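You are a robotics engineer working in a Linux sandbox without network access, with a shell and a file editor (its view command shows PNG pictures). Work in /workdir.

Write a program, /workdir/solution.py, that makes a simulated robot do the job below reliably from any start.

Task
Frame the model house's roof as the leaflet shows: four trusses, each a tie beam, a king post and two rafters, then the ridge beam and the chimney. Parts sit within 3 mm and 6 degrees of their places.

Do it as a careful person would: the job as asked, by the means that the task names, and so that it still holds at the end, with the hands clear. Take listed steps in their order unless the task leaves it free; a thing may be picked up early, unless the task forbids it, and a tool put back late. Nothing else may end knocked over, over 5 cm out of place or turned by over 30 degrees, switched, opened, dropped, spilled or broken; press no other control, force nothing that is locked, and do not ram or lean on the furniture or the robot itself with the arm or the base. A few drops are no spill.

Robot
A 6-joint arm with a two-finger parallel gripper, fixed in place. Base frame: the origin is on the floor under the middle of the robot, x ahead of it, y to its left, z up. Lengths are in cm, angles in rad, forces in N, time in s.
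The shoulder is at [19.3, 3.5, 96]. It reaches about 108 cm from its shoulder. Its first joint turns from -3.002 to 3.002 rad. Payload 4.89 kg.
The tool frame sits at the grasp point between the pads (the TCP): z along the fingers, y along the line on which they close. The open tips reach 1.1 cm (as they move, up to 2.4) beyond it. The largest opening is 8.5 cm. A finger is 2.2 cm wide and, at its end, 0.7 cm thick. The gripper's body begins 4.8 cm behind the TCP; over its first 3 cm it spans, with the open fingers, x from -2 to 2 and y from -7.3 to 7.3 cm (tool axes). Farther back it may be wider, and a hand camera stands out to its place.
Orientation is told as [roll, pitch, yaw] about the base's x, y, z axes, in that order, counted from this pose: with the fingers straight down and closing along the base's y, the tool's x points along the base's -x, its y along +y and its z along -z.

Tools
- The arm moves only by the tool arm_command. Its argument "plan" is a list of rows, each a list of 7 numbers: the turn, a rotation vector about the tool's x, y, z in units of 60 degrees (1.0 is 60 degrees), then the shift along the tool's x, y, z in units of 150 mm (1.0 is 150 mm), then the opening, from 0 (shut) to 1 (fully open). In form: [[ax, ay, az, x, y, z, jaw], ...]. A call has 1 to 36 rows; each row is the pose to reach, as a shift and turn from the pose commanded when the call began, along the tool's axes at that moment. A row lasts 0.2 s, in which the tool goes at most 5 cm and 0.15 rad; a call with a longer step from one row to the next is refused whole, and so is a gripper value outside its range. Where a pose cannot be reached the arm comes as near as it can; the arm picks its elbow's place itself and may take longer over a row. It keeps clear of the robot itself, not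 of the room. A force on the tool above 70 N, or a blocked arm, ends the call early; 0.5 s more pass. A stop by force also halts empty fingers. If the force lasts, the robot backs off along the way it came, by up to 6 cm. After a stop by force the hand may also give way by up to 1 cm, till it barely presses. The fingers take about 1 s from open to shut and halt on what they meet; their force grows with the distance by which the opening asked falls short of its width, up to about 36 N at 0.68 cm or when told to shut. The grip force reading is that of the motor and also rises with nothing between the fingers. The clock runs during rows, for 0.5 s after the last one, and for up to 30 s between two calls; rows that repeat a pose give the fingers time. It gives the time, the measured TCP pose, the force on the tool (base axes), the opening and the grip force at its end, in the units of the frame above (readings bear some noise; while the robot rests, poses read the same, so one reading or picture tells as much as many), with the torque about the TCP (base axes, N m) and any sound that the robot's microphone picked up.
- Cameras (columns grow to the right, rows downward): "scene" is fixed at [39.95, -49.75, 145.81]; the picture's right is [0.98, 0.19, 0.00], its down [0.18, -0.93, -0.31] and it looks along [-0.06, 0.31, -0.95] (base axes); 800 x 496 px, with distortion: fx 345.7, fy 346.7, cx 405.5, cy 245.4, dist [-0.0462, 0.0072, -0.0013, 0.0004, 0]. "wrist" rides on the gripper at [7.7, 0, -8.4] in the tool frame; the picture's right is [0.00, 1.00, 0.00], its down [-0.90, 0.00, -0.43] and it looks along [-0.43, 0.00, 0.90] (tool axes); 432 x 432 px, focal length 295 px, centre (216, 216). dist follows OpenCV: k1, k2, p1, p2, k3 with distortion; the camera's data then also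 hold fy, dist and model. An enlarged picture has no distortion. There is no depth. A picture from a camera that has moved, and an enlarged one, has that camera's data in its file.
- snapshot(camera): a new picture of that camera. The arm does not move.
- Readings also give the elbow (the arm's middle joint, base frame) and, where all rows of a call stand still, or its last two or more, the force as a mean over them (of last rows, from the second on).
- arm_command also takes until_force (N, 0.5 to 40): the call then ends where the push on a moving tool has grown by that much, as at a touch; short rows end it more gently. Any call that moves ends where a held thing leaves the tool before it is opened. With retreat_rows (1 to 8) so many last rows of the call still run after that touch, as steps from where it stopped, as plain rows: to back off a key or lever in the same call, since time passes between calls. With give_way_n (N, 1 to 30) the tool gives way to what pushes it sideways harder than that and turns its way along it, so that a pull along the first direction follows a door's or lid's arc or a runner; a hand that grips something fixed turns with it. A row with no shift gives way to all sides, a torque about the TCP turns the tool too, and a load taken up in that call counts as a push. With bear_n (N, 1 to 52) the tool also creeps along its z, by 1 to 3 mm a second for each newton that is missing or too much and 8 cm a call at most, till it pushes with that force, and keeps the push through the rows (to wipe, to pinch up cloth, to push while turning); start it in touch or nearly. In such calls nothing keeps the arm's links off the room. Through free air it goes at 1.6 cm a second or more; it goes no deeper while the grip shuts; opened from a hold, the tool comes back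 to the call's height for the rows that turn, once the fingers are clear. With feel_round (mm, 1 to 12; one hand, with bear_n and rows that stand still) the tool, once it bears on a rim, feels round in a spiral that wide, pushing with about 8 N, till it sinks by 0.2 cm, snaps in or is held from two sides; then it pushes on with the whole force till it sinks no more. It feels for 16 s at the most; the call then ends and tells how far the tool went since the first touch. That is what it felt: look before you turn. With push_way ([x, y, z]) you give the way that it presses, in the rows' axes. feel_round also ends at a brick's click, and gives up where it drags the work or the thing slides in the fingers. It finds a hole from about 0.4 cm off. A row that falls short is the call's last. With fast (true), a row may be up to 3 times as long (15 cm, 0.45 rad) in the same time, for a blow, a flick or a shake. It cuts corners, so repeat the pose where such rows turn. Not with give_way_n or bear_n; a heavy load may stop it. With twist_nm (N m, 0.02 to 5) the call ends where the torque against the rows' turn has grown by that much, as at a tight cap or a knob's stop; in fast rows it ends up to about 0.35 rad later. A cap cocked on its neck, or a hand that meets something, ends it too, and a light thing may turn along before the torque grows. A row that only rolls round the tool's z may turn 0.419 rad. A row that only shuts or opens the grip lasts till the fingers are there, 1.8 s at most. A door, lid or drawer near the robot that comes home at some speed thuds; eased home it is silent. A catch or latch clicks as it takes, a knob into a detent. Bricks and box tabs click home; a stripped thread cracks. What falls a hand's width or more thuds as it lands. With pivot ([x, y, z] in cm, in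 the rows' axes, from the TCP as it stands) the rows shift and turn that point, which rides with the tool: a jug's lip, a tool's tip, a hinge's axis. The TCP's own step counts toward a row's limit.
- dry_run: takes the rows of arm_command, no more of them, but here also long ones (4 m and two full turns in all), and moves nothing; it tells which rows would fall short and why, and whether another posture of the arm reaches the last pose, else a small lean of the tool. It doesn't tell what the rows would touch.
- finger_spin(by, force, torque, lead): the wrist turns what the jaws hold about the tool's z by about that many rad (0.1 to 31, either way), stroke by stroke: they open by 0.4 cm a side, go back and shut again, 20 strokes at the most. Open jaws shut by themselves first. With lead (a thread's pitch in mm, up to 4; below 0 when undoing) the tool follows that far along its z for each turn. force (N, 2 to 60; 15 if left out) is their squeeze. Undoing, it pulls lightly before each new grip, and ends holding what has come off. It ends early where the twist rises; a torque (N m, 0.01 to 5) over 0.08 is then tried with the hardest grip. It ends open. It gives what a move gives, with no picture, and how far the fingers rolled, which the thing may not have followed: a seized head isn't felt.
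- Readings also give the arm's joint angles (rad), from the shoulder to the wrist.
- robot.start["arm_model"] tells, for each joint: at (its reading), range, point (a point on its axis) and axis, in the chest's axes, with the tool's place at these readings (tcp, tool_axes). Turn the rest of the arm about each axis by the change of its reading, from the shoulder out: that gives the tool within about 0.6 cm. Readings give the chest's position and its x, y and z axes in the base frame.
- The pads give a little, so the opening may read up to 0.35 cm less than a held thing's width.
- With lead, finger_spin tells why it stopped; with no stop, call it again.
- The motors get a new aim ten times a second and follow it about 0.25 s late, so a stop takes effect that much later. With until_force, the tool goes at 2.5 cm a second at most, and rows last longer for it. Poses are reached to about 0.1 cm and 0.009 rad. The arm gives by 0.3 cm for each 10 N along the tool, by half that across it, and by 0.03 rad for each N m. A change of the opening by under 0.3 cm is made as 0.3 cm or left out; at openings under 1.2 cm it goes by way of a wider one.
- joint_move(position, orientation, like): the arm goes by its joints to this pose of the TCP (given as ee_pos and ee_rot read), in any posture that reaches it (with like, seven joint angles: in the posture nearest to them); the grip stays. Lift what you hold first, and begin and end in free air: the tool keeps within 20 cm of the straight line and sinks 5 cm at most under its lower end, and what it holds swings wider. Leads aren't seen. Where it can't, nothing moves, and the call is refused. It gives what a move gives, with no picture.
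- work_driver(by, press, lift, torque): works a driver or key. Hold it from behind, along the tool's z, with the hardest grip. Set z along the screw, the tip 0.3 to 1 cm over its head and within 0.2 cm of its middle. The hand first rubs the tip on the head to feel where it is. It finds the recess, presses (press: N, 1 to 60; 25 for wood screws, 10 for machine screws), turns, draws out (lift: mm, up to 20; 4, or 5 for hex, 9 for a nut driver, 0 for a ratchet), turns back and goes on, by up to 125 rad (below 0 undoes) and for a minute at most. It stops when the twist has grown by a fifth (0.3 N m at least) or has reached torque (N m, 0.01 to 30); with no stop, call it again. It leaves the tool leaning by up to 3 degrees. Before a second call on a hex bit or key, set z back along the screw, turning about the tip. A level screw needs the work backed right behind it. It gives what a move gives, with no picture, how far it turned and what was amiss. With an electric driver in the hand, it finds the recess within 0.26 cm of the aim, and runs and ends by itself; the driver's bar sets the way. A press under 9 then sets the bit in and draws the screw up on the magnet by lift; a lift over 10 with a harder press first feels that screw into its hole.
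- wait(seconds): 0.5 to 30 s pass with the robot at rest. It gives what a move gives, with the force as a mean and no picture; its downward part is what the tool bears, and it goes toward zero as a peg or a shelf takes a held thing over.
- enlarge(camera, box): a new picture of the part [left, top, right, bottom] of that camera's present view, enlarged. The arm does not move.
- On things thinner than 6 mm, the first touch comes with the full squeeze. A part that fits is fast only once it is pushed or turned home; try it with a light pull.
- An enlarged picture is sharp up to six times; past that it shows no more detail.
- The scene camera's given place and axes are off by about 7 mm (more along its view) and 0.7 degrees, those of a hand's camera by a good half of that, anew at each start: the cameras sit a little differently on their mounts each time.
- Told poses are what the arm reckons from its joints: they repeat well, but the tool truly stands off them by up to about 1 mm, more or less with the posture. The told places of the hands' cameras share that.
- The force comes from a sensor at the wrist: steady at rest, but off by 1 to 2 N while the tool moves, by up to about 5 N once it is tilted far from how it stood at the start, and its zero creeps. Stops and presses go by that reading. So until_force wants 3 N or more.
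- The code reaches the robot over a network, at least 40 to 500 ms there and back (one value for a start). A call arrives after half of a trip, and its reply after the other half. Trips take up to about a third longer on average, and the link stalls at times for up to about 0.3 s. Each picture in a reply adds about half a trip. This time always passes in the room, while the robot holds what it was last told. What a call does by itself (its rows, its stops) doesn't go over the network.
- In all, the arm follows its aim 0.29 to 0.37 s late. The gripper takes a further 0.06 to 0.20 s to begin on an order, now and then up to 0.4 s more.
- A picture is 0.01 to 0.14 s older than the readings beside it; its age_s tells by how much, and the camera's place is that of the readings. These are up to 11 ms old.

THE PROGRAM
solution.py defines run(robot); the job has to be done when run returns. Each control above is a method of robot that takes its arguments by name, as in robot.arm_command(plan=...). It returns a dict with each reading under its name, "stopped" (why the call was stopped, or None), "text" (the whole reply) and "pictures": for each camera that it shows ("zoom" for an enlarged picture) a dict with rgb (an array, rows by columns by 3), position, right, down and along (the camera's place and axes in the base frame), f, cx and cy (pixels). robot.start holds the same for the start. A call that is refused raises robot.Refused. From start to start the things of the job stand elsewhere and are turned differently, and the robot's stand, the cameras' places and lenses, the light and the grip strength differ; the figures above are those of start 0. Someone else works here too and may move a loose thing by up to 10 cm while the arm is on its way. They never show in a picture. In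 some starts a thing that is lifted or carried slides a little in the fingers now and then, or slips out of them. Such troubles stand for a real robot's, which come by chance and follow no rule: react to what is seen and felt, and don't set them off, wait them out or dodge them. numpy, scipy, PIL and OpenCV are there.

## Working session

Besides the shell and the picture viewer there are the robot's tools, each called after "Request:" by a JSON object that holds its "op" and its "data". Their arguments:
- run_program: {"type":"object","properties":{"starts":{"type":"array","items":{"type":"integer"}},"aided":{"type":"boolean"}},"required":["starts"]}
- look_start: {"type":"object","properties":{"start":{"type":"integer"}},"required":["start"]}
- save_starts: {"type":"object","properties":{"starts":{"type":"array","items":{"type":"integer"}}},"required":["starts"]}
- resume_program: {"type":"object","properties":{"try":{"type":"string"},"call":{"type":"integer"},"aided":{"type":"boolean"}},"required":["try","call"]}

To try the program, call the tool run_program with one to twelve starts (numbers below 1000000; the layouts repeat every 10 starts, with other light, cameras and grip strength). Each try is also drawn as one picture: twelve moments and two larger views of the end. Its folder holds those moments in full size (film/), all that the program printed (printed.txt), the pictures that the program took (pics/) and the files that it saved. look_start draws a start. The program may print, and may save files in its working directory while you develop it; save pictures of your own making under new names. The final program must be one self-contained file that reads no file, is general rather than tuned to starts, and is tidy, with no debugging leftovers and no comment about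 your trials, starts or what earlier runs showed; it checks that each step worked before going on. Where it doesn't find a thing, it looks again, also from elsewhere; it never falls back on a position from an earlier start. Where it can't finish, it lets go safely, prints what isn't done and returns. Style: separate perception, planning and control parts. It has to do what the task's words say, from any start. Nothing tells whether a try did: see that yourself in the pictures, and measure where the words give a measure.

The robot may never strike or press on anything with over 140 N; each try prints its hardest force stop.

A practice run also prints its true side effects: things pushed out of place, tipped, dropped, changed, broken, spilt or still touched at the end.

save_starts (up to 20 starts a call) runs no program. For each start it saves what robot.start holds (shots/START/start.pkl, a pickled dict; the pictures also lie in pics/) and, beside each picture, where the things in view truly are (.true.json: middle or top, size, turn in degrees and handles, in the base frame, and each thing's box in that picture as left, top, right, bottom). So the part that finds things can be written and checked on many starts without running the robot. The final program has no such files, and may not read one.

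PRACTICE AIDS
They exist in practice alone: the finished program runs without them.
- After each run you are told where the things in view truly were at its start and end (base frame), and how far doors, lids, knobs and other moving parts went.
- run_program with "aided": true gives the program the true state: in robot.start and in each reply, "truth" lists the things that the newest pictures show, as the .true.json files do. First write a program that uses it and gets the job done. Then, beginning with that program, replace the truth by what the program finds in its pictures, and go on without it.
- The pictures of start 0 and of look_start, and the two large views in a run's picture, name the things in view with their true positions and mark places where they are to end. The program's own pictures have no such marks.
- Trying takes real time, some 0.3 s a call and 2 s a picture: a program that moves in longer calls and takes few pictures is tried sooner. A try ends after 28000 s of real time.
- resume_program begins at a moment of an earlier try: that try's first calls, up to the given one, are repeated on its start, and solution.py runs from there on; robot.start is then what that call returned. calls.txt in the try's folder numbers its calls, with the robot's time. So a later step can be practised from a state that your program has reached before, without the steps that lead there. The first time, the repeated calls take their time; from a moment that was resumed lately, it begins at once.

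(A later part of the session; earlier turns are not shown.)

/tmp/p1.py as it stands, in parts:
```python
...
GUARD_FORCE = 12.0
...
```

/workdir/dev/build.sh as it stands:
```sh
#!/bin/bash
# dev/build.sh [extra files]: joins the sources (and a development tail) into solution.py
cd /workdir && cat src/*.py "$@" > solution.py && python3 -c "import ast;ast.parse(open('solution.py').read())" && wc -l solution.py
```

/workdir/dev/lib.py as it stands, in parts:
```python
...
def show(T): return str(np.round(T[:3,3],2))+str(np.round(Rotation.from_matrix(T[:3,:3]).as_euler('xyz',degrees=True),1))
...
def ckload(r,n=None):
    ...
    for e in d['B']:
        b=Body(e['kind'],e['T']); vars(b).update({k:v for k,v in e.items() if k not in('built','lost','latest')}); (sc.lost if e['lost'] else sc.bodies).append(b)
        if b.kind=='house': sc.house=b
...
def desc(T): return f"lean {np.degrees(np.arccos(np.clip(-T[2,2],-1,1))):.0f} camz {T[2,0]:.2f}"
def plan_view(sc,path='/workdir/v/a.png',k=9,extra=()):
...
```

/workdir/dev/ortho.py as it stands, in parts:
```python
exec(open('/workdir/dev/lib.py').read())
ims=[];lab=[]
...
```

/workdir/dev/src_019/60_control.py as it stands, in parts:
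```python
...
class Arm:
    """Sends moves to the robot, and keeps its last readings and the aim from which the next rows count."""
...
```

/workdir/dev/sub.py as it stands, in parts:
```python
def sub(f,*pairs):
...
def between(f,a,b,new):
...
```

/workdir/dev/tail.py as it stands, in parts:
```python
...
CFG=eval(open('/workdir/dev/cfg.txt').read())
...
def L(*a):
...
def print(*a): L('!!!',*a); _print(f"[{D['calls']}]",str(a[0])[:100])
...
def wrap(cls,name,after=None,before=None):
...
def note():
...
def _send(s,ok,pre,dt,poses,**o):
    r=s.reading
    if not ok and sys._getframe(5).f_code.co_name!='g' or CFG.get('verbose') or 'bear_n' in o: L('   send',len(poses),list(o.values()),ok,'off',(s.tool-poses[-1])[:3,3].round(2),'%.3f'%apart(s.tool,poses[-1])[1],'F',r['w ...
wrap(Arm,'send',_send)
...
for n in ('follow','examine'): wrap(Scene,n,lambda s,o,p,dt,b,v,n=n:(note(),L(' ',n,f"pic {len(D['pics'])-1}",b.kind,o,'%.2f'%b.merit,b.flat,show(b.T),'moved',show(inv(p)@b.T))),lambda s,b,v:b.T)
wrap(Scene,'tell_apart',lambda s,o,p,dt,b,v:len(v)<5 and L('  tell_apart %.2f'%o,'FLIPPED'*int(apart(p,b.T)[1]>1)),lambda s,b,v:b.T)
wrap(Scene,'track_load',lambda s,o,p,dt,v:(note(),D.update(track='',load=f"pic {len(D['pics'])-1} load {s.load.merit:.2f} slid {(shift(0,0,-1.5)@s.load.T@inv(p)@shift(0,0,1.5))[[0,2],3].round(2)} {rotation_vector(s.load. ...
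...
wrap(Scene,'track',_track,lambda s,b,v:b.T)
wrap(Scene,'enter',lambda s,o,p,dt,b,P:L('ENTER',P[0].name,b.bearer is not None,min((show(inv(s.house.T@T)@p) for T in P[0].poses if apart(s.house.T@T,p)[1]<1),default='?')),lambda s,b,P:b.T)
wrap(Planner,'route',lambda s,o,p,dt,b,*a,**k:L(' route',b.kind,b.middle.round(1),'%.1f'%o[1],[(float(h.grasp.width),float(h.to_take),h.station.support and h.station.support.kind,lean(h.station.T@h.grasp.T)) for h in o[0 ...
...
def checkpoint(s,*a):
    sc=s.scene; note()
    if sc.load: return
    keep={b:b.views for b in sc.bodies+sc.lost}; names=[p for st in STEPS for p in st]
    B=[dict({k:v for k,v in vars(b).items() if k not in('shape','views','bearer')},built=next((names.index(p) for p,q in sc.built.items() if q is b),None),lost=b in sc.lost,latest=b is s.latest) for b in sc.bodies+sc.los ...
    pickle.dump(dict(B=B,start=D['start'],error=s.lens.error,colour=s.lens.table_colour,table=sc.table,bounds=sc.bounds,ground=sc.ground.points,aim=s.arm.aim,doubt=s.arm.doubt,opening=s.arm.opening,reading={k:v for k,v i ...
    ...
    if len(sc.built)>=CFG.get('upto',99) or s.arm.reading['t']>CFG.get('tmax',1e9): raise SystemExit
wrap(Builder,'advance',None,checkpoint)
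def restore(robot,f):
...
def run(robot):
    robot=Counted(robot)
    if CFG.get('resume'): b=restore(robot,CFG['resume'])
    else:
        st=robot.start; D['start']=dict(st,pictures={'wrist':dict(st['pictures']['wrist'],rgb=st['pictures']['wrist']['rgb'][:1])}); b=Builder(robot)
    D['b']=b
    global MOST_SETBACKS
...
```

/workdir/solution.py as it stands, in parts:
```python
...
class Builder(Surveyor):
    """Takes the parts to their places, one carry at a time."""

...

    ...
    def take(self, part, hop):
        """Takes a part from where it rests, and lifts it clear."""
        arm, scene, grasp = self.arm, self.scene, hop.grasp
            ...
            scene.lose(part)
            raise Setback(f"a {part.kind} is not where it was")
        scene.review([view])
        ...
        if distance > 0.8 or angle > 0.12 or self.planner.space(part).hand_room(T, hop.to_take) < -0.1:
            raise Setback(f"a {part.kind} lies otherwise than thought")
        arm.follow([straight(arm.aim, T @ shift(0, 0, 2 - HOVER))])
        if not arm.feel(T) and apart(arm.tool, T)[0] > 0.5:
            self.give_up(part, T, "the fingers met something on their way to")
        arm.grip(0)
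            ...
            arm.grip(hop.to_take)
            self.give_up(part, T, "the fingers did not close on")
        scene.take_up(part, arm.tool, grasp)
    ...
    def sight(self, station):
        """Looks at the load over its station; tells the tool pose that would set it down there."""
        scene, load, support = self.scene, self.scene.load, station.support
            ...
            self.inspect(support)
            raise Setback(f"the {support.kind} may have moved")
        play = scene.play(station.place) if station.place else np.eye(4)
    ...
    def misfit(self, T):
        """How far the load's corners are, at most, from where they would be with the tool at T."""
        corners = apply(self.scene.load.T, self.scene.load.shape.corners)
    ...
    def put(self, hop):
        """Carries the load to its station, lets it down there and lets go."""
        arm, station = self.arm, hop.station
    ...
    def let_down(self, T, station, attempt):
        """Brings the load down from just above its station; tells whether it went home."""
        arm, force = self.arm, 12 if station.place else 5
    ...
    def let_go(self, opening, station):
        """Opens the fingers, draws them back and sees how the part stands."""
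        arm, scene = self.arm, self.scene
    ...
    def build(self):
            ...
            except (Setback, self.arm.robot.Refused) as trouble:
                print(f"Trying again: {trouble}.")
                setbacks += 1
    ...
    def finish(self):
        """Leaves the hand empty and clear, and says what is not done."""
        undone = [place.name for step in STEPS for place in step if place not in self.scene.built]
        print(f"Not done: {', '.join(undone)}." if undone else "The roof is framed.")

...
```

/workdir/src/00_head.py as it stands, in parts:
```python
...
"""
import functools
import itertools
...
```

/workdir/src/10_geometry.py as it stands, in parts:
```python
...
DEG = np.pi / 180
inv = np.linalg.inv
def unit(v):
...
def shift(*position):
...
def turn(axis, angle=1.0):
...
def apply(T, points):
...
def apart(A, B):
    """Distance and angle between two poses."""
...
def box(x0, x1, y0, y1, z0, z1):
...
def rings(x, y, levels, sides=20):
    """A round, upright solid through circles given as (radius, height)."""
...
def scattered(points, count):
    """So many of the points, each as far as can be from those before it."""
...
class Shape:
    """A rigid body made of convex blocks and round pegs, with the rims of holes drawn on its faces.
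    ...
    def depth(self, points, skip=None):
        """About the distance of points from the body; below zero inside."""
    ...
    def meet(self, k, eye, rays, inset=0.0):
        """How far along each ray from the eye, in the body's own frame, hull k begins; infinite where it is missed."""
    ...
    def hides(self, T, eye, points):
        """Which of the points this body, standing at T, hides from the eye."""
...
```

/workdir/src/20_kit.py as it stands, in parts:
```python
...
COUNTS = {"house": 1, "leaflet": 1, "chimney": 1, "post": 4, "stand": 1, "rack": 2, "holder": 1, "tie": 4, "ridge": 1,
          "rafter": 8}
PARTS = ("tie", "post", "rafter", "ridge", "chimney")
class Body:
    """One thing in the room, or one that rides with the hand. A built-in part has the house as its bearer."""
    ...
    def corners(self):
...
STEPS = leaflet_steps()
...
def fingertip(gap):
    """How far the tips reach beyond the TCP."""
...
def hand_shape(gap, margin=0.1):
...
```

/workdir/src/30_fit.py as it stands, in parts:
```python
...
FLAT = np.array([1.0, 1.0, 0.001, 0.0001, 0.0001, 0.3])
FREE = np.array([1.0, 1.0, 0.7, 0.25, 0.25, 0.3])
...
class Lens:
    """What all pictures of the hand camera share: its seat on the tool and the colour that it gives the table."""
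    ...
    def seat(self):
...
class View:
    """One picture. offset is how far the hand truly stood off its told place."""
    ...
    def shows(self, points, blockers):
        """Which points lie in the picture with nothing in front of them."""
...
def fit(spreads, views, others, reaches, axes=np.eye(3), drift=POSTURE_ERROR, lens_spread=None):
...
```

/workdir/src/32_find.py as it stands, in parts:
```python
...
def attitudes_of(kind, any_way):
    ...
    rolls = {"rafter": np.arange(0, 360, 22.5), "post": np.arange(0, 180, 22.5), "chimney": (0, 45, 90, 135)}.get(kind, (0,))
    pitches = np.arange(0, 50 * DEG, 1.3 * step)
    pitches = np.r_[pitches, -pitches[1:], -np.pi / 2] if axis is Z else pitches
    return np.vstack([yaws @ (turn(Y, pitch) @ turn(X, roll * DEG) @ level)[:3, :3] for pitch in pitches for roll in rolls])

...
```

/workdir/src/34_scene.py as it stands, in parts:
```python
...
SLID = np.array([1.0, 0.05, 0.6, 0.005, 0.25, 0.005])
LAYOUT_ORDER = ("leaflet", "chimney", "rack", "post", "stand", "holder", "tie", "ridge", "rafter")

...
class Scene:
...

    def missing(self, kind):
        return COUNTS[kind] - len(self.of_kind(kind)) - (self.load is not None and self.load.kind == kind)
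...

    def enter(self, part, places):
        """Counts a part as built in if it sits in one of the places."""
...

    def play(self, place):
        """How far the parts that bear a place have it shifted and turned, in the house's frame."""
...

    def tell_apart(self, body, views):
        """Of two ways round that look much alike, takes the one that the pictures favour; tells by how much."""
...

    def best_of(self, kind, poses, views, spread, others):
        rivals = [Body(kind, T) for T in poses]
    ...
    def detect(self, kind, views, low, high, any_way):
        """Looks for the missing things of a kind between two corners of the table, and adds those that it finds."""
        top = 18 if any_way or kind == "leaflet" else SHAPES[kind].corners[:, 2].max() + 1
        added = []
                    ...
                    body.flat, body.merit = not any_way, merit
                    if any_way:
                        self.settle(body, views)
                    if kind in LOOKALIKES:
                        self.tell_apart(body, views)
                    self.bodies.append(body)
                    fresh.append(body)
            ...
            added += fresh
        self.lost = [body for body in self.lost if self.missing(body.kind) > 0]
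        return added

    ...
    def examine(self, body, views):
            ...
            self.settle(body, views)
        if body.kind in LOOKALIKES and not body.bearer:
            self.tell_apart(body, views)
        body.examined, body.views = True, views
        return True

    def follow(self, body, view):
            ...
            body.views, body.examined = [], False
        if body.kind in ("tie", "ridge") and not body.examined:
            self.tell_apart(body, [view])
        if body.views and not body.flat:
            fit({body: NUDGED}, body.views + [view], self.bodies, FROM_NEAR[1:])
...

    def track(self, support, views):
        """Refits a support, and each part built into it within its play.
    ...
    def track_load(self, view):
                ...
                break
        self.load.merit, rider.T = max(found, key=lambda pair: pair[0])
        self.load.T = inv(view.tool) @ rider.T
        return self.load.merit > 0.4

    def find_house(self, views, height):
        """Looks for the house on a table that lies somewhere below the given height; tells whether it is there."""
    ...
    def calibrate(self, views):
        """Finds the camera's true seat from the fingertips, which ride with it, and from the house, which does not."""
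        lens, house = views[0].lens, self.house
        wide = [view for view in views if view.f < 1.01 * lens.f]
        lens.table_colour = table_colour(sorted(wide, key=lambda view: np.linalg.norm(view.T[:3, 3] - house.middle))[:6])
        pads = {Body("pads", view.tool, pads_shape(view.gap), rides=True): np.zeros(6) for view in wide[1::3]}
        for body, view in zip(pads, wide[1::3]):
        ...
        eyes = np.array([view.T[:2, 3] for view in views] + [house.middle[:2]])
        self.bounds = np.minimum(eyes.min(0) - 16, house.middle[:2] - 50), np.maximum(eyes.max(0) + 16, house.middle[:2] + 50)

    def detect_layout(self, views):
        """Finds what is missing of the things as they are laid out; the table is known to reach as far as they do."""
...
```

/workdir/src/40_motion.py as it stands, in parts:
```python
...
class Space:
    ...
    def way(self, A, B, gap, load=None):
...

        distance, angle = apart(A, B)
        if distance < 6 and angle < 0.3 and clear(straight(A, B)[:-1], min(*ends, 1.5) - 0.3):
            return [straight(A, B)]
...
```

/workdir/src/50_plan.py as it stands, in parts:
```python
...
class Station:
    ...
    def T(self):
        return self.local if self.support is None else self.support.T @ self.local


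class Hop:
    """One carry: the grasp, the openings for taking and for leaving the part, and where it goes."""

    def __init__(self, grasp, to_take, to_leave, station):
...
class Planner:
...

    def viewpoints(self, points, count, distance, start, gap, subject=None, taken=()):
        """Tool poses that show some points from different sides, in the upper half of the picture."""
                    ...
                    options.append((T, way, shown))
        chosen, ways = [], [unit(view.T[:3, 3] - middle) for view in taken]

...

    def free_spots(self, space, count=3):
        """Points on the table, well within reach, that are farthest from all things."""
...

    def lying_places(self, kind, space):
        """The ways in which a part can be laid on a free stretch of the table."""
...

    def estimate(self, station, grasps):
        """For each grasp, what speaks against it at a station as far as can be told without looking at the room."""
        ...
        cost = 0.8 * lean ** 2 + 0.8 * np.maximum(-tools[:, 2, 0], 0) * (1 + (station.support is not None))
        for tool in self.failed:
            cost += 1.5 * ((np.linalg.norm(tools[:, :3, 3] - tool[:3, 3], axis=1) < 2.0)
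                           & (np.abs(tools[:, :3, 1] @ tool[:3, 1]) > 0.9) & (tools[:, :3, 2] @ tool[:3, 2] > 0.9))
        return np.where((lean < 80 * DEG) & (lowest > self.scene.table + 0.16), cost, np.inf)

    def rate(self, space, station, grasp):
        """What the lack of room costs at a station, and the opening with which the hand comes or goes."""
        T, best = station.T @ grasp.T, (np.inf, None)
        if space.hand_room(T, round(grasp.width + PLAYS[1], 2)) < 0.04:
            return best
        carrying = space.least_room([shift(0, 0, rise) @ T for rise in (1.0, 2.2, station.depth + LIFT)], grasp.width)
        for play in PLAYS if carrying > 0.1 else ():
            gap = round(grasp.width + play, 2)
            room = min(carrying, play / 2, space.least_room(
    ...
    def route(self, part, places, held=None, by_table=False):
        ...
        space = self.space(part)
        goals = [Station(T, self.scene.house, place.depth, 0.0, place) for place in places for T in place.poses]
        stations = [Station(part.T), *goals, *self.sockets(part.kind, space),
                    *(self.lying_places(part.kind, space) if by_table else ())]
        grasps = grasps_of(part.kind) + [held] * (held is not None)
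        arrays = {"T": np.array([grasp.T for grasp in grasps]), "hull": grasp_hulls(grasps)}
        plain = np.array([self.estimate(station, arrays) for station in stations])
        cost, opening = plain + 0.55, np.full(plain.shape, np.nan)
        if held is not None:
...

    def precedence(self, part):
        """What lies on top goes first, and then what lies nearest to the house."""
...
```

```bash
cd /workdir; cat > /tmp/p2.py <<'E'
exec(open('/workdir/dev/sub.py').read())
# ---- find
sub('src/32_find.py',
('''    pitches = np.arange(0, 50 * DEG, 1.3 * step)
    pitches = np.r_[pitches, -pitches[1:], -np.pi / 2] if axis is Z else pitches
''','''    pitches = np.arange(0, 60 * DEG, 1.3 * step)
    pitches = np.r_[pitches, -pitches[1:] if axis is Z else [], [] if kind == "rafter" else -np.pi / 2]
'''))
# ---- scene
between('src/34_scene.py','    def enter(self, part, places):','    def play(','''    def enter(self, part):
        """Counts a part as built in if it sits in an empty place; tells whether it does."""
        self.built = {place: body for place, body in self.built.items() if body is not part}
        part.bearer = None
        for place in itertools.chain(*STEPS):
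            for T in place.poses if place.kind == part.kind and place not in self.built else ():
                seated = Body(part.kind, self.house.T @ T)
                if np.linalg.norm(seated.middle - part.middle) < 0.3 and apart(seated.T, part.T)[1] < 5 * DEG:
                    part.T, part.bearer, self.built[place] = part.T @ inv(T) @ place.T, self.house, part
        return part.bearer is not None

''')
between('src/34_scene.py','    def tell_apart(','    def best_of(','''    def drop(self, tool):
        """The load has left the fingers, and is to be looked for on the table below them."""
        self.lost.append(Body(self.load.kind, shift(*apply(tool, self.load.middle)[:2], self.table), SPOT))
        self.load = None

    def tell_apart(self, body, views, spread, axes=np.eye(3)):
        """Turns a body the other way round, which looks much alike, if the pictures clearly favour that."""
        found = []
        for T in (body.T, body.T @ LOOKALIKES[body.kind]):
            body.T = T
            fit({body: spread}, views, self.bodies, (0.25, 0.15, 0.1), axes, drift=0)
            found.append((*agreement(body, views, self.bodies), body.T))
        (share, size, T), (twin_share, twin_size, twin) = found
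        lead = ((twin_share - 0.35) * twin_size - (share - 0.35) * size) / max(size, twin_size, 1e-9)
        body.T = twin if lead > 0.015 and twin_share > BORNE_OUT else T
        return lead

''')
sub('src/34_scene.py',
('''LAYOUT_ORDER =''','''SPOT = Shape([box(-1, 1, -1, 1, 0, 1)])
LAYOUT_ORDER ='''),
('''        top = 18 if any_way or kind == "leaflet" else''','''        top = 22 if any_way or kind == "leaflet" else'''),
('''                    if any_way:
                        self.settle(body, views)
                    if kind in LOOKALIKES:
                        self.tell_apart(body, views)
''','''                    if any_way:
                        self.settle(body, views)
'''),
('''        self.lost = [body for body in self.lost if self.missing(body.kind) > 0]
''','''        for body in added:
            same = [lost for lost in self.lost if lost.kind == kind]
            if same:
                self.lost.remove(min(same, key=lambda lost: np.linalg.norm(lost.middle - body.middle)))
'''),
('''        if body.kind in LOOKALIKES and not body.bearer:
            self.tell_apart(body, views)
        body.examined, body.views = True, views
''','''        if body.kind in LOOKALIKES and not body.bearer:
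            self.tell_apart(body, views, FLAT if body.flat else FREE)
        body.examined, body.views = True, views
        self.enter(body)
'''),
('''        if body.kind in ("tie", "ridge") and not body.examined:
            self.tell_apart(body, [view])
''','''        if body.kind in ("tie", "ridge") and body.flat and not body.examined and body.merit > CERTAIN:
            self.tell_apart(body, [view], FLAT)
'''),
('''        self.load.merit, rider.T = max(found, key=lambda pair: pair[0])
        self.load.T = inv(view.tool) @ rider.T
''','''        self.load.merit, rider.T = max(found, key=lambda pair: pair[0])
        if rider.kind in LOOKALIKES and not self.load.examined:
            self.tell_apart(rider, [view], GRIPPED, view.tool[:3, :3])
        self.load.T, self.load.examined = inv(view.tool) @ rider.T, True
'''),
('''    def track(self, support, views):''','''    def take_stock(self, views):
        """Refits all loose things to views of the whole table, and looks for those that are missing."""
        for body in [b for b in self.bodies if not b.bearer and b is not self.house]:
            body.examined, body.views = False, []
            if not self.confirm(body, views) and paint_agreement(body, views, self.bodies)[1] > 0.7:
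                self.lose(body)
        for kind in LAYOUT_ORDER:
            self.detect(kind, views, *self.bounds, kind in PARTS)

    def track(self, support, views):'''),
('''        """Finds the camera's true seat from the fingertips, which ride with it, and from the house, which does not."""
''','''        """Finds the camera's true seat from the fingertips, which ride with it, and from the house, which does not.

        Tells whether the views then agree on the house.
        """
'''),
('''house.middle[:2] + 50)
''','''house.middle[:2] + 50)
        return self.merit(house, views, []) > 0.6
'''))
# ---- motion
sub('src/40_motion.py',
('''        distance, angle = apart(A, B)
        if distance < 6 and angle''','''        distance, angle = np.linalg.norm((A - B)[:2, 3]), apart(A, B)[1]
        if distance < 6 and angle'''))
# ---- plan
between('src/50_plan.py','    def viewpoints(','        chosen, ways = []','''    def has_failed(self, tools):
        """For each of some tool poses, how often one much like it has led to a setback."""
        return sum(((np.linalg.norm(tools[:, :3, 3] - T[:3, 3], axis=1) < 2.0) & (np.abs(tools[:, :3, 1] @ T[:3, 1]) > 0.9)
                    & (tools[:, :3, 2] @ T[:3, 2] > 0.9) for T in self.failed), np.zeros(len(tools)))

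    def viewpoints(self, points, count, distance, start, gap, subject=None, taken=()):
        """Tool poses that show some points from different sides, in the upper half of the picture."""
        middle, space, points = (points.min(0) + points.max(0)) / 2, self.space(), scattered(points, 16)
        blockers = [body for body in self.scene.bodies if subject is None or subject not in (body, body.bearer)]
        sight = self.lens.seat[:3, :3] @ unit((0, -0.27, 1))
        bearing, options = self.kinematics.bearing(middle), []
        for tilt, around in [(0, 0), *itertools.product((20, 38), range(0, 360, 45))]:
            way = apply(turn(Z, bearing + around * DEG) @ turn(Y, tilt * DEG), Z)
            shown = 1 - np.any([body.shape.hides(body.T, middle + 40 * way, points) for body in blockers] or [0], axis=0).mean()
            for yaw in (0, -70, 70):
                level = turn(Z, bearing + yaw * DEG) @ DOWN
                axis = np.cross(level[:3, :3] @ sight, -way)
                turned = turn(unit(axis), np.arcsin(np.linalg.norm(axis))) @ level
                for farther in (1.0, 1.25, 1.5):
                    T = shift(middle + farther * distance * way - apply(turned, self.lens.seat[:3, 3])) @ turned
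                    if space.room(T, gap, self.scene.load) > 2.5 and not self.has_failed(T[None])[0]:
                        options.append((T, way, (0.1 + shown) / farther ** 0.5))
                        break
''')
between('src/50_plan.py','    def free_spots(','    def lying_places(','''    def inland(self, points):
        """How far points lie within the stretch of the table that is known to be there."""
        return -(points[..., :2] @ self.scene.ground.equations[:, :2].T + self.scene.ground.equations[:, 2]).max(-1)

    def free_spots(self, space, count=3):
        """Points on the table, well within reach, that are farthest from all things."""
        low, high = self.scene.ground.min_bound, self.scene.ground.max_bound
        grid = np.array(list(itertools.product(np.arange(low[0], high[0], 1.5), np.arange(low[1], high[1], 1.5))))
        strain = np.maximum(np.abs(np.linalg.norm(grid - self.kinematics.base[:2], axis=1) - 65) - 15, 0)
        room = np.minimum(cKDTree(space.coarse[:, :2]).query(grid)[0], self.inland(grid) + 2) - 0.2 * strain
        for _ in range(count):
            spot = grid[room.argmax()]
            room[np.linalg.norm(grid - spot, axis=1) < 10] = -np.inf
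            yield spot

''')
between('src/50_plan.py','        for tool in self.failed:','        return np.where((lean','''        cost += 4 * self.has_failed(tools)
''')
between('src/50_plan.py','        T, best = station.T @ grasp.T','            gap = round(grasp.width + play','''        T, best = station.T @ grasp.T, (np.inf, None)
        if space.hand_room(T, round(grasp.width + PLAYS[1], 2)) < 0.04:
            return best
        carrying = space.least_room([shift(0, 0, rise) @ T for rise in (0.0, 1.0, 2.2, station.depth + LIFT)], grasp.width)
        for play in PLAYS if carrying > (0.3 if station.place else 0.1) else ():
''')
sub('src/50_plan.py',
('''        goals = [Station(T, self.scene.house, place.depth, 0.0, place) for place in places for T in place.poses]
''','''        goals = [Station(T, self.scene.house, place.depth, 0.0, place) for place in places for T in place.poses]
        strays = Space(self.kinematics, [body for body in self.scene.loose_parts() if body is not part], self.scene.table)
        goals = [goal for goal in goals if min(strays.load_room(part.shape, shift(0, 0, rise) @ goal.T) for rise in (0, 2, 4)) > 0.1]
'''),
('''        arrays = {"T": np.array([grasp.T for grasp in grasps]), "hull": grasp_hulls(grasps)}
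        plain = np.array([self.estimate(station, arrays) for station in stations])
''','''        plain = np.array(self.estimates(stations, grasps))
'''))
between('src/50_plan.py','    def estimate(','    def rate(','''    def estimates(self, stations, grasps):
        """For each station and grasp, what speaks against the two as far as can be told without looking at the room."""
        size, found = max(len(grasp.hull) for grasp in grasps), []
        holds, hulls = np.array([grasp.T for grasp in grasps]), np.array([np.resize(grasp.hull, (size, 3)) for grasp in grasps])
        for station in stations:
            tools, lowest = station.T @ holds, (hulls @ station.T[2, :3]).min(1) + station.T[2, 3]
            lean = np.arccos(np.clip(-tools[:, 2, 2], -1, 1))
            camera_below = np.maximum(-tools[:, 2, 0], 0) * (1 + (station.support is not None))
            found.append(np.where((lean < 80 * DEG) & (lowest > self.scene.table + 0.16),
                                  0.8 * lean ** 2 + 0.8 * camera_below + 4 * self.has_failed(tools), np.inf))
        return found

''')
between('src/50_plan.py','    def precedence(',None,'''    def queue(self, kind, latest):
        """The loose parts of a kind with what speaks against taking each, in the order in which to try them.

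        What lies on the house or on top goes first, and then what lies nearest to the house.
        """
        house, found = self.scene.house, []
        for part in [part for part in self.scene.loose_parts() if part.kind == kind]:
            others = Space(self.kinematics, [body for body in self.scene.loose_parts() if body is not part], self.scene.table)
            covered = any(others.load_room(part.shape, shift(0, 0, rise) @ part.T) < -0.25 for rise in (0.8, 1.8, 3.0))
            on_house = house.shape.depth(apply(inv(house.T), [(*part.middle[:2], self.scene.table + 0.5)]))[0] < 0
            distance = np.linalg.norm((part.middle - house.middle)[:2]) - 30 * (part.middle[2] - self.scene.table > 1.0)
            found.append((10 * covered - 10 * on_house - 5 * (part is latest), distance, part))
        return [(part, toll) for toll, _, part in sorted(found, key=lambda entry: entry[:2])]

    def lookout(self, station, gap):
        """From where to look at a station first: so high that the load would clear its support even if that had been moved."""
        load, space = self.scene.load, self.space()
        T = station.T @ inv(load.T)
        near = shift(station.berth + (station.depth + LIFT) * Z) @ T
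        if station.support is None:
            return near
        top = max(body.corners[:, 2].max() for body in self.scene.bodies if station.support in (body, body.bearer))
        lowest = apply(near, np.vstack([hand_hull(gap), load.corners]))[:, 2].min()
        high = space.raised(near, max(0.0, top + 1 - lowest))
        return high if high is not None and space.room(high, gap, load) > 0.3 else near

    def over_free_table(self, gap):
        """A tool pose that holds the load as low-lying as can be, a little above a free stretch of the table."""
        load, space, options = self.scene.load, self.space(), []
        for spot, yaw, lean in itertools.product(self.free_spots(space), range(0, 360, 45), range(-60, 61, 15)):
            turned = turn(Z, yaw * DEG) @ DOWN @ turn(Y, lean * DEG)
            middle = apply(turned, load.middle)
            height = middle[2] - apply(turned, np.vstack([hand_hull(gap), load.corners]))[:, 2].min()
            T = shift((*spot, self.scene.table + height + 5) - middle) @ turned
            room = space.room(shift(0, 0, -3) @ T, gap, load)
            options.append((height + 0.01 * abs(lean) + 5 * max(0, 1.5 - room) + 4 * self.has_failed(T[None])[0], T))
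        return min(options, key=lambda option: option[0])[1]

    def slides(self, part, space):
        """Shifts along which a part could be drawn over what it lies on, those first after which most grasps reach it."""
        least, found = min(space.load_room(part.shape, part.T, self.scene.table), 0.2) - 0.2, []
        inland, grasps = min(self.inland(part.middle), 0) - 0.5, grasps_of(part.kind)[::3]
        for way in rings(0, 0, [(1, 0)], 12):
            for length in range(1, 13):
                station = Station(shift(length * way) @ part.T)
                if space.load_room(part.shape, station.T, self.scene.table) < least or self.inland(part.middle + length * way) < inland:
                    break
                if length % 3 == 0:
                    likely = np.flatnonzero(np.isfinite(self.estimates([station], grasps)[0]))
                    reaching = sum(np.isfinite(self.rate(space, station, grasps[k])[0]) for k in likely)
                    found.append((np.sqrt(reaching) - 0.05 * length, length * way))
        return [travel for _, travel in sorted(found, key=lambda pair: -pair[0])]

    def drag(self, part):
        """For a part that no grasp reaches: a tool pose with the shut fingertips on top of it, and the shift that frees it."""
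        space, back, touches = self.space(part), inv(part.T), []
        for point in np.unique([point for point, _, _ in GRIPS[part.kind]], axis=0):
            eye = apply(part.T, point) + 30 * Z
            top = eye - Z * min(part.shape.meet(k, apply(back, eye), -back[:3, 2]) for k in range(part.shape.block_count))
            for yaw, lean in itertools.product(range(0, 360, 30), (0, 15, -15, 30, -30, 45)):
                T = shift(top) @ turn(Z, yaw * DEG) @ DOWN @ turn(Y, lean * DEG) @ shift(1.1 * np.sign(lean), 0, -fingertip(0))
                touches.append((np.linalg.norm(top - part.middle) + 0.03 * abs(lean) + 4 * self.has_failed(T[None])[0], T))
        touches = [T for _, T in sorted(touches, key=lambda touch: touch[0])
                   if space.least_room([shift(0, 0, rise) @ T for rise in (0, 2, 5)], 0.0) > 0.3]
        for travel, T in itertools.product(self.slides(part, space) if touches else (), touches):
            if space.least_room(straight(T, shift(travel) @ T, 1.5), 0.0) > 0.3:
                return T, travel
        return None
''')
sub('src/50_plan.py',
('''        return self.local if self.support is None else self.support.T @ self.local
''','''        return self.local if self.support is None else self.support.T @ self.local

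    @property
    def berth(self):
        return self.support.T[:3, :3] @ self.place.berth if self.place else np.zeros(3)
'''))
sub('src/34_scene.py',
('''    def missing(self, kind):''','''    def loose_parts(self):
        return [body for body in self.bodies if body.kind in PARTS and not body.bearer]

    def missing(self, kind):'''))
E
python3 /tmp/p2.py
cat > src/70_survey.py <<'E'


# ======================================================================================================
# The job: looking around
# ======================================================================================================

MOST_ZOOM, SAFE_HEIGHT, MOST_DOUBTS = 2.5, 16.0, 3


class Surveyor:
    """Takes the hand and its camera around the table, and keeps the scene up to date.

    Doubts gather with each setback; when they are too many, the whole table is looked at anew.
    """

    def __init__(self, robot):
        self.arm, self.scene, self.kinematics = Arm(robot), Scene(), Kinematics(robot.start)
        self.lens = Lens(robot.start["pictures"]["wrist"], self.arm.tool)
        self.planner = Planner(self.kinematics, self.lens, self.scene)
        self.scene.table, self.doubts = self.arm.tool[2, 3] - 24, 0
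        self.staggers = itertools.cycle((0.5, -0.25, 0.25, -0.5, 0.0))

    @property
    def gap(self):
        return round(self.arm.gap if self.scene.load else self.arm.opening, 1)

    def go(self, T):
        """Takes the hand to a pose by a clear way."""
        arm, space, safe_height = self.arm, self.planner.space(), self.scene.table + SAFE_HEIGHT
        legs = space.way(arm.aim, T, self.gap, self.scene.load)
        if legs is None and arm.aim[2, 3] < safe_height + 10 and arm.rise(5):
            legs = space.way(arm.aim, T, self.gap, self.scene.load)
        if legs and arm.follow(legs, safe_height):
            return
        self.planner.failed.append(T)
        if legs is None:
            raise Setback("no clear way for the arm")
        self.doubts = MOST_DOUBTS
        arm.rise(4)
        raise Setback("the arm was stopped on its way")

    def look(self, points=None):
        """A view from where the hand is, enlarged as far as some points allow."""
        zoom, centre = 1.0, None
        if points is not None:
            pixels = self.lens.pixels(apply(inv(self.arm.tool), points))
            zoom = min(MOST_ZOOM, self.lens.size / (1.15 * np.ptp(pixels, axis=0).max() + 30))
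            centre = (pixels.min(0) + pixels.max(0)) / 2
        view, load = View(self.arm.photograph(zoom, centre), self.lens, self.arm.gap), self.scene.load
        if load:
            view.riders.append(Body(load.kind, view.tool @ load.T, rides=True))
        return view

    def look_round(self, points, count, distance, subject=None, taken=()):
        """Views of some points from different sides."""
        views = []
        for T in self.planner.viewpoints(points, count, distance, self.arm.aim, self.gap, subject, taken):
            self.go(T)
            views.append(self.look(points))
        if not views:
            raise Setback("no place to look from")
        return views

    def view_house(self, count):
        house = self.scene.house
        return self.look_round(np.vstack([body.corners for body in (house, *self.scene.built.values())]), count, 36, house)

    def view_table(self, stagger):
        """Views that cover the table around the house."""
        views = []
        for T in self.planner.survey(self.arm.aim, self.gap, stagger):
            self.go(T)
            views.append(self.look())
        return views

    def find_house(self):
        """Sweeps the camera across the front of the robot till the house shows."""
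        height, views = self.scene.table + 27, []
        bearings = (-28, 0, 28, 56)[::1 if self.kinematics.bearing(self.arm.tool[:3, 3]) < 14 * DEG else -1]
        for reach, bearing in [(50, b) for b in (*bearings, 84, -56)] + [(64, b) for b in range(-42, 71, 28)]:
            self.go(self.planner.overhead(bearing * DEG, reach, 0, height))
            views.append(self.look())
            if len(views) > 1 and self.scene.find_house(views[-2:], height):
                return views
        raise Setback("the house is not to be seen")

    def survey(self):
        """Finds the house, the camera's true seat and all that stands on the table."""
        self.arm.opening, self.lens.error = FULL_GAP, np.eye(4)
        views = self.find_house() + self.view_house(4) + self.view_table(0.0)
        if not self.scene.calibrate(views):
            raise Setback("the views do not agree on the house")
        self.scene.detect_layout(views)
        for body in [body for body in self.scene.bodies if body.merit < CERTAIN and body.kind != "leaflet"]:
            self.inspect(body)
        if any(self.scene.missing(kind) for kind in COUNTS):
            self.scene.detect_layout(views + self.view_table(next(self.staggers)))

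    def inspect(self, body):
        """Has a close look at a thing from several sides; tells whether it is there."""
        if body is self.scene.house:
            return self.scene.examine(body, self.view_house(4))
        if self.scene.examine(body, self.look_round(body.corners, 2, 14 + 1.6 * body.shape.radius, body)):
            return True
        self.scene.lose(body)
        return False

    def check_roof(self):
        """Sees whether all that was built still sits in its place; what bears a part that does is taken to do so too."""
        scene, views = self.scene, self.view_house(3)
        if scene.track(scene.house, views) < 0.5 and scene.examine(scene.house, views):
            scene.track(scene.house, views)
        for place, part in reversed(list(scene.built.items())):
            bears = any(below is place for above in scene.built for _, below in above.joints)
            if not bears and not (scene.confirm(part, views) and scene.enter(part)):
                self.inspect(part)
        return views

    def take_stock(self):
        """Looks at the house and the whole table anew."""
        self.doubts = 0
        self.scene.take_stock(self.check_roof() + self.view_table(next(self.staggers)))

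    def search(self, kind):
        """Looks for a missing thing of a kind: around where it last was, and then all over the table."""
        scene, views = self.scene, []
        for body in [body for body in scene.lost if body.kind == kind][:1]:
            for radius, count, distance in ((11, 3, 30), (22, 4, 40)):
                middle = np.r_[body.middle[:2], scene.table + 2]
                views += self.look_round(middle + rings(0, 0, [(radius, 0)], 12), count, distance, body, views)
                scene.review(views)
                if scene.detect(kind, views, middle[:2] - radius - 8, middle[:2] + radius + 8, kind in PARTS):
                    return
        missing = scene.missing(kind)
        self.take_stock()
        scene.lost = [body for body in scene.lost if body.kind != kind]
        if scene.missing(kind) >= missing:
            raise Setback(f"a {kind} is not to be found")
E
cat > src/80_job.py <<'E'


# ======================================================================================================
# The job: building
# ======================================================================================================

MOST_STEPS, MOST_SETBACKS = 200, 40
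GOOD_ENOUGH = {"tie": 6.0, "post": 6.0, "rafter": 14.0, "ridge": 6.0, "chimney": 6.0}


class Builder(Surveyor):
    """Takes the parts to their places, one carry at a time."""

    def __init__(self, robot):
        super().__init__(robot)
        self.latest = self.attempt = self.rechecked = None
        self.checked = 0

    def advance(self, places):
        """Takes the part that is easiest to get one hop nearer to its place."""
        kind = places[0].kind
        queue = self.planner.queue(kind, self.latest)
        if not queue:
            return self.search(kind)
        for goals, by_table in ((places[:1], False), (places, True)):
            routes = []
            for part, toll in queue:
                if not part.examined and (kind == "rafter" or not part.flat) and (not self.inspect(part) or part.bearer):
                    return None
                hops, cost = self.planner.route(part, goals, by_table=by_table)
                routes += [(cost + toll, part, hops[0])] if hops else []
                if cost + toll < GOOD_ENOUGH[kind]:
                    break
            if routes:
                _, part, hop = min(routes, key=lambda route: route[0])
                self.take(part, hop)
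                return self.put(hop)
        return self.drag([part for part, _ in queue])

    def drag(self, parts):
        """Draws one of some parts, which no grasp reaches, into the open under the shut fingertips."""
        arm = self.arm
        for part in parts:
            plan = self.planner.drag(part)
            if plan:
                break
        else:
            raise Setback(f"no {parts[0].kind} can be reached")
        (T, travel), arm.opening, self.latest = plan, 0.0, part
        self.go(shift(0, 0, 4) @ T)
        self.planner.failed.append(T)
        arm.feel(shift(0, 0, -0.5) @ T, force=3, step=0.3)
        arm.rub(shift(travel) @ arm.aim, 4.0)
        self.scene.move(part, shift((arm.tool - T)[:3, 3] * (1, 1, 0)) @ part.T)
        arm.rise(5)
        self.inspect(part)

    def take(self, part, hop):
        """Takes a part from where it rests, and lifts it clear."""
        arm, scene, grasp = self.arm, self.scene, hop.grasp
        self.latest, self.attempt, arm.opening = part, part.T @ grasp.T, hop.to_take
        self.go(self.attempt @ shift(0, 0, -HOVER))
        view = self.look(part.corners)
        if not scene.follow(part, view) or part.merit < CERTAIN and not part.examined:
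            self.inspect(part)
            raise Setback(f"a {part.kind} is not where it was")
        scene.review([view])
        T = view.place(part) @ grasp.T
        distance, angle = apart(self.attempt, T)
        if distance > 0.8 or angle > 0.12 or self.planner.space(part).hand_room(T, hop.to_take) < -0.1:
            raise Setback(f"a {part.kind} lies otherwise than thought")
        if not arm.feel(T @ shift(0, 0, 2 - HOVER), T) and apart(arm.tool, T)[0] > 0.5:
            self.back_out(part, "the fingers met something on their way to")
        arm.grip(0)
        if abs(arm.gap - grasp.width) > 0.25:
            arm.grip(hop.to_take)
            self.back_out(part, "the fingers did not close on")
        scene.take_up(part, arm.tool, grasp)
        arm.held_width = grasp.width
        if not arm.feel(shift(0, 0, LIFT + part.sunk) @ arm.aim, force=15):
            arm.grip(hop.to_take)
            self.back_out(scene.set_down(arm.tool, part.sunk), "something holds back")

    def back_out(self, part, trouble):
        self.arm.draw_back(HOVER)
        self.inspect(part)
        raise Setback(f"{trouble} a {part.kind}")

    def sight(self, station):
        """Looks at the load over its station; tells the tool pose that would set it down there."""
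        scene, load, support = self.scene, self.scene.load, station.support
        view = self.look(np.vstack([apply(T, load.shape.corners) for T in (self.arm.tool @ load.T, station.T)]))
        if not scene.track_load(view):
            self.arm.rise(station.depth + 2)
            self.put_aside()
            raise Setback(f"the {load.kind} did not sit in the fingers as it should")
        if support is None:
            return station.T @ inv(load.T)
        if scene.track(support, [view]) < (0.25 if support is self.rechecked else 0.5):
            self.arm.rise(station.depth + 1)
            self.rechecked, self.attempt = support, self.attempt if support is self.rechecked else None
            self.inspect(support)
            raise Setback(f"the {support.kind} may have moved")
        play = scene.play(station.place) if station.place else np.eye(4)
        return view.place(support) @ play @ station.local @ inv(load.T)

    def aim_for(self, hop):
        """As sight; and makes sure that the hand still has room if the load has slid in it."""
        T, space = self.sight(hop.station), self.planner.space()
        distance, angle = apart(T, hop.station.T @ hop.grasp.T)
        if (distance > 0.3 or angle > 0.05) and min(
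                space.hand_room(T, hop.to_leave), space.hand_room(T, self.gap) - 0.15 * bool(hop.station.place)) < 0:
            raise Setback(f"the hand has no room to put the {self.scene.load.kind} down")
        return T

    def misfit(self, T):
        """How far the load's corners are, at most, from where they would be with the tool at T."""
        return np.abs(apply(self.arm.tool, self.scene.load.corners) - apply(T, self.scene.load.corners)).max(0)

    def put(self, hop):
        """Carries the load to its station, lets it down there and lets go."""
        arm, station = self.arm, hop.station
        self.attempt = station.T @ inv(self.scene.load.T)
        self.go(self.planner.lookout(station, self.gap))
        T = self.aim_for(hop)
        self.go(shift(station.berth + (station.depth + LIFT) * Z) @ T)
        for attempt in range(5):
            near = arm.feel(shift(station.berth + (station.depth + 1.3) * Z) @ T, shift(0, 0, station.depth + 0.5) @ T, force=5)
            if near and self.let_down(self.sight(station) if station.support else T, station, attempt):
                return self.let_go(hop.to_leave, station)
            arm.rise(max(0.6, T[2, 3] + station.depth + 1.3 - arm.aim[2, 3]))
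            T = self.aim_for(hop)
        raise Setback(f"the {self.scene.load.kind} does not go into its place")

    def let_down(self, T, station, attempt):
        """Brings the load down from just above its station; tells whether it went home."""
        arm, force = self.arm, 12 if station.place else 5
        if station.support:
            if self.misfit(T)[:2].max() > 0.06:
                arm.feel(shift(0, 0, station.depth + 0.2) @ T, force=5, step=0.2)
            entered, twist = arm.press(shift(0, 0, station.depth - 0.45) @ T, force, 0.14)
            if not entered and attempt >= 2 and arm.tool[2, 3] - T[2, 3] > station.depth - 0.3:
                arm.feel_round()
            elif not entered or twist > 0.2:
                return False
        arm.press(shift(0, 0, -0.2) @ T, force, 0.25)
        return self.misfit(self.sight(station)).max() < (0.25 if station.place else 0.6)

    def let_go(self, opening, station):
        """Opens the fingers, draws them back and sees how the part stands."""
        arm, scene = self.arm, self.scene
        arm.grip(opening)
        part = self.latest = scene.set_down(arm.tool, station.depth)
        arm.draw_back(HOVER)
        seen = scene.follow(part, self.look(part.corners)) and (scene.enter(part) or not station.place)
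        if not seen and not (self.inspect(part) and (part.bearer or not station.place)):
            raise Setback(f"the {part.kind} did not stay as it was put")
        self.rechecked, self.doubts = None, 0

    def put_aside(self):
        """Lays the load on a free stretch of the table, however it sits in the fingers."""
        self.go(self.planner.over_free_table(self.gap))
        self.lay_down()

    def lay_down(self):
        """Lowers the load till it rests on whatever is below, and lets go."""
        arm = self.arm
        arm.feel(shift(0, 0, self.scene.table + fingertip(0) - arm.aim[2, 3]) @ arm.aim)
        arm.grip(min(FULL_GAP, arm.gap + 2))
        self.scene.drop(arm.tool)
        arm.draw_back(HOVER)

    def carry_on(self, places):
        """Finds a new route for a load whose first one has come to nothing."""
        load = self.scene.load
        part, held = Body(load.kind, self.arm.tool @ load.T), Grasp(inv(load.T), self.arm.held_width)
        for by_table in (False, True) if places[0].kind == load.kind else ():
            hops, _ = self.planner.route(part, places, held, by_table)
            if hops:
                return self.put(hops[0])
        return self.put_aside()

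    def step(self):
        """Does what is most pressing; tells whether there was anything left to do."""
        scene, places, self.attempt = self.scene, self.scene.open_places(), None
        if scene.ground is None:
            self.survey()
        elif self.doubts >= MOST_DOUBTS:
            self.take_stock()
        elif scene.lost:
            self.search(scene.lost[0].kind)
        elif scene.load:
            self.carry_on(places)
        elif len(scene.built) != self.checked and (not places or places in STEPS):
            self.check_roof()
            self.checked = len(scene.built)
        elif places:
            self.advance(places)
        else:
            return False
        return True

    def build(self):
        setbacks = 0
        for _ in range(MOST_STEPS):
            try:
                if setbacks >= MOST_SETBACKS or not self.step():
                    return
            except Slip as slip:
                print(f"Trying again: {slip}.")
                self.scene.drop(self.arm.tool)
                self.arm.grip(3.0)
            except (Setback, self.arm.robot.Refused) as trouble:
                print(f"Trying again: {trouble}.")
                self.planner.failed += [self.attempt] * (self.attempt is not None)
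                setbacks, self.doubts = setbacks + 1, self.doubts + 1

    def finish(self):
        """Leaves the hand empty and clear, and says what is not done."""
        for release in (self.put_aside, self.lay_down):
            with contextlib.suppress(Setback, self.arm.robot.Refused):
                if self.scene.load:
                    release()
        with contextlib.suppress(Setback, self.arm.robot.Refused):
            self.arm.rise(self.scene.table + SAFE_HEIGHT + 6 - self.arm.aim[2, 3])
        undone = [place.name for step in STEPS for place in step if place not in self.scene.built]
        print(f"Not done: {', '.join(undone)}." if undone else "The roof is framed.")


def run(robot):
    builder = Builder(robot)
    builder.build()
    builder.finish()
E
sed -i 's/^import functools/import contextlib\nimport functools/' src/00_head.py
cat > /tmp/p3.py <<'E'
exec(open('/workdir/dev/sub.py').read())
sub('dev/tail.py',
("wrap(Scene,'tell_apart',lambda s,o,p,dt,b,v:len(v)<5 and L('  tell_apart %.2f'%o,'FLIPPED'*int(apart(p,b.T)[1]>1)),lambda s,b,v:b.T)",
 "wrap(Scene,'tell_apart',lambda s,o,p,dt,b,v,*a:o>-.08 and L('  tell_apart %.2f'%o,'load'*b.rides,'FLIPPED'*int(apart(p,b.T)[1]>1)),lambda s,b,*a:b.T)"),
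("wrap(Scene,'enter',lambda s,o,p,dt,b,P:L('ENTER',P[0].name,b.bearer is not None,min((show(inv(s.house.T@T)@p) for T in P[0].poses if apart(s.house.T@T,p)[1]<1),default='?')),lambda s,b,P:b.T)",
"""def _enter(s,o,p,dt,b):
    c=[(np.linalg.norm(Body(b.kind,s.house.T@T).middle-Body(b.kind,p[0]).middle)+apart(s.house.T@T,p[0])[1],P.name,T) for st in STEPS for P in st if P.kind==b.kind for T in P.poses]
    if c:
        e,n,T=min(c,key=lambda c:c[0])
        if e<2 and not (o and p[1]): L('ENTER',n,o,show(inv(s.house.T@T)@p[0]))
wrap(Scene,'enter',_enter,lambda s,b:(b.T,b.bearer))
wrap(Planner,'drag',lambda s,o,p,dt,b:L('DRAG',b.kind,b.middle.round(1),o and (show(o[0]),lean(o[0]),o[1].round(1)),'%.1fs'%dt))
wrap(Builder,'put_aside',None,lambda s:L('PUT ASIDE'))
wrap(Surveyor,'take_stock',None,lambda s:L('TAKE STOCK'))
wrap(Scene,'lose',None,lambda s,b:L('LOSE',b.kind,b.middle.round(1),'%.2f'%b.merit))
wrap(Scene,'drop',None,lambda s,T:L('DROP',s.load.kind,apply(T,s.load.middle).round(1),'house frame',apply(inv(s.house.T)@T,s.load.middle).round(1)))"""),
("wrap(Builder,'advance',None,checkpoint)","wrap(Builder,'step',None,lambda s:s.scene.ground is not None and checkpoint(s))"),
("    sc=s.scene; note()\n    if sc.load: return","    sc=s.scene; note()\n    if sc.load or D['ck']==D['calls']: return\n    D['ck']=D['calls']"),
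("        b=Body(e['kind'],e['T']); vars(b)","        b=Body(e['kind'],e['T'],SPOT if e.get('spot') else None); vars(b)"),
("lost=b in sc.lost,","lost=b in sc.lost,spot=b.shape is SPOT,"),
("    if CFG.get('resume'): b=restore(robot,CFG['resume'])","""    if CFG.get('resume'):
        fs=[CFG['resume']] if isinstance(CFG['resume'],str) else CFG['resume']; st=robot.start
        f=min(fs,key=lambda f:(lambda r:abs(r['t']-st['t'])/1000+np.abs(np.subtract(r['ee_pos'],st['ee_pos'])).sum())(pickle.load(open(f,'rb'))['reading']))
        b=restore(robot,f); b.checked=len(b.scene.built)"""),
("'bear_n' in o: L(","'bear_n' in o or not ok and o.get('until_force') in (None,GUARD_FORCE,15,20,8) and sys._getframe(4).f_code.co_name!='press': L("),
("if not ok and sys._getframe(5).f_code.co_name!='g' or CFG","if CFG"),
("list(o.values()),ok","list(o.values())[:1],ok"))
sub('dev/lib.py',("        b=Body(e['kind'],e['T']); vars(b)","        b=Body(e['kind'],e['T'],SPOT if e.get('spot') else None); vars(b)"))
E
python3 /tmp/p3.py; export OMP_NUM_THREADS=1 OPENBLAS_NUM_THREADS=1; cat > dev/e1.py <<'E'
exec(open('/workdir/dev/lib.py').read())
ims=[]
for r in ('019_start13','019_start24'):
    s=ckload(r); sc=s.scene; pl=s.planner
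    b=[b for b in sc.of_kind('rafter') if not b.bearer][0]
    t0=time.time(); T,tr=pl.drag(b); print(show(T),desc(T),tr,time.time()-t0)
    ims.append(plan_view(sc,None,7,[Body('hand',T,hand_shape(0.0)),Body('rafter',shift(tr)@b.T)]))
    b.T=shift(tr)@b.T; print(pl.route(b,sc.open_places())[1])
    print(len(pl.viewpoints(np.vstack([b.corners for b in (sc.house,*sc.built.values())]),3,36,s.arm.aim,3.,sc.house)))
h=max(i.shape[1] for i in ims); cv2.imwrite('v/a.png',np.vstack([np.pad(i,((0,0),(0,h-i.shape[1]),(0,0))) for i in ims]))
E
python3 dev/e1.py; ls runs/019_start20 runs/019_start26 runs/019_start13 runs/019_start24 | grep -o "ck[0-9]*" | tr '\n' ' '
```

```text
[60.03 64.53 77.93][180.  15. -30.] lean 15 camz -0.26 [6. 0. 0.] 8.126362323760986
14.142634113781739
3
[43.75 81.88 78.28][-180.   30. -120.] lean 30 camz -0.50 [-3.  0.  0.] 1.1911730766296387
11.777632844135868
3
ck103 ck126 ck143 ck159 ck167 ck173 ck190 ck204 ck221 ck243 ck263 ck284 ck318 ck335 ck343 ck349 ck371 ck393 ck419 ck436 ck453 ck471 ck487 ck504 ck54 ck70 ck87 ck101 ck124 ck141 ck158 ck175 ck197 ck218 ck238 ck260 ck281 ck304 ck324 ck341 ck362 ck380 ck401 ck418 ck452 ck469 ck52 ck68 ck84 ck120 ck137 ck154 ck170 ck193 ck214 ck235 ck252 ck273 ck290 ck315 ck337 ck362 ck379 ck395 ck398 ck415 ck431 ck434 ck452 ck46 ck63 ck80 ck97 ck100 ck124 ck141 ck158 ck175 ck198 ck230 ck247 ck268 ck299 ck316 ck340 ck362 ck383 ck401 ck421 ck440 ck456 ck46 ck473 ck491 ck507 ck524 ck64 ck83 
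```

```bash
cd /workdir; for s in 20 26 13 24 18; do grep checkpoint runs/019_start$s/log.txt | tail -1; done; cat > dev/cfg.txt <<'E'
dict(setbacks=6,resume=['/workdir/runs/019_start20/ck469.pkl','/workdir/runs/019_start26/ck524.pkl','/workdir/runs/019_start13/ck504.pkl','/workdir/runs/019_start24/ck452.pkl'])
E
dev/build.sh dev/tail.py
```

```text
[469 t=910] --- checkpoint 469 built 15
[524 t=1219] --- checkpoint 524 built 15
[504 t=1044] --- checkpoint 504 built 15
[452 t=963] --- checkpoint 452 built 15
[686 t=1602] --- checkpoint 686 built 15
2268 solution.py
```

Request:
{"op": "resume_program", "data": {"try": "019_start24", "call": 452}}

```text
start 24: the program ran to its end; ended at 1196 s after 99 calls; force stops 0; side effects: none; picture: runs/020_start24/film.png
truly, at the start (base frame, cm): model house middle [55.5, 48.5, 77.8], turned -45.0 degrees; rafter middle [23.7, 55.9, 74.7], turned 132.0 degrees; rafter middle [35.1, 45.8, 74.7], turned 121.0 degrees; rafter middle [31.9, 61.4, 75.8], turned 5.0 degrees; rafter middle [62.3, 68.9, 74.7], turned -24.0 degrees; rafter middle [13.2, 74.8, 74.7], turned 22.0 degrees; rafter middle [43.8, 82.1, 74.7], turned -168.0 degrees; rafter middle [27.9, 71.9, 75.3], turned -51.0 degrees; rafter middle [54.2, 81.7, 74.7], turned 42.0 degrees; tie beam middle [62.1, 29.2, 74.7], turned 41.0 degrees; king post middle [78.6, 13.0, 79.5], turned -47.0 degrees; tie beam middle [74.7, 31.3, 74.7], turned -126.0 degrees; king post middle [82.0, 16.2, 79.5], turned -47.0 degrees; tie beam middle [84.1, 46.3, 74.7], turned 132.0 degrees; king post middle [85.5, 19.4, 79.5], turned -47.0 degrees; tie beam middle [79.4, 24.9, 74.7], turned 37.0 degrees
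truly, at the end (base frame, cm): model house middle [55.5, 48.5, 77.8], turned -45.0 degrees; rafter middle [59.1, 57.6, 83.2], turned 135.0 degrees; rafter middle [54.8, 53.3, 83.2], turned 135.0 degrees; rafter middle [46.4, 44.8, 83.2], turned 135.0 degrees; rafter middle [62.8, 45.4, 83.2], turned -45.0 degrees; rafter middle [54.4, 36.9, 83.2], turned -45.0 degrees; rafter middle [67.1, 49.7, 83.2], turned -45.0 degrees; rafter middle [50.6, 49.1, 83.2], turned 135.0 degrees; rafter middle [58.6, 41.2, 83.2], turned -45.0 degrees; tie beam middle [50.4, 40.9, 79.9], turned -45.0 degrees; king post middle [63.1, 53.6, 84.3], turned -44.0 degrees; tie beam middle [54.6, 45.1, 79.9], turned -45.0 degrees; king post middle [50.4, 40.9, 84.3], turned 135.0 degrees; tie beam middle [58.8, 49.3, 79.9], turned 135.0 degrees; king post middle [54.6, 45.2, 84.3], turned 136.0 degrees; tie beam middle [63.1, 53.6, 79.9], turned -45.0 degrees
[551] The roof is framed.
```

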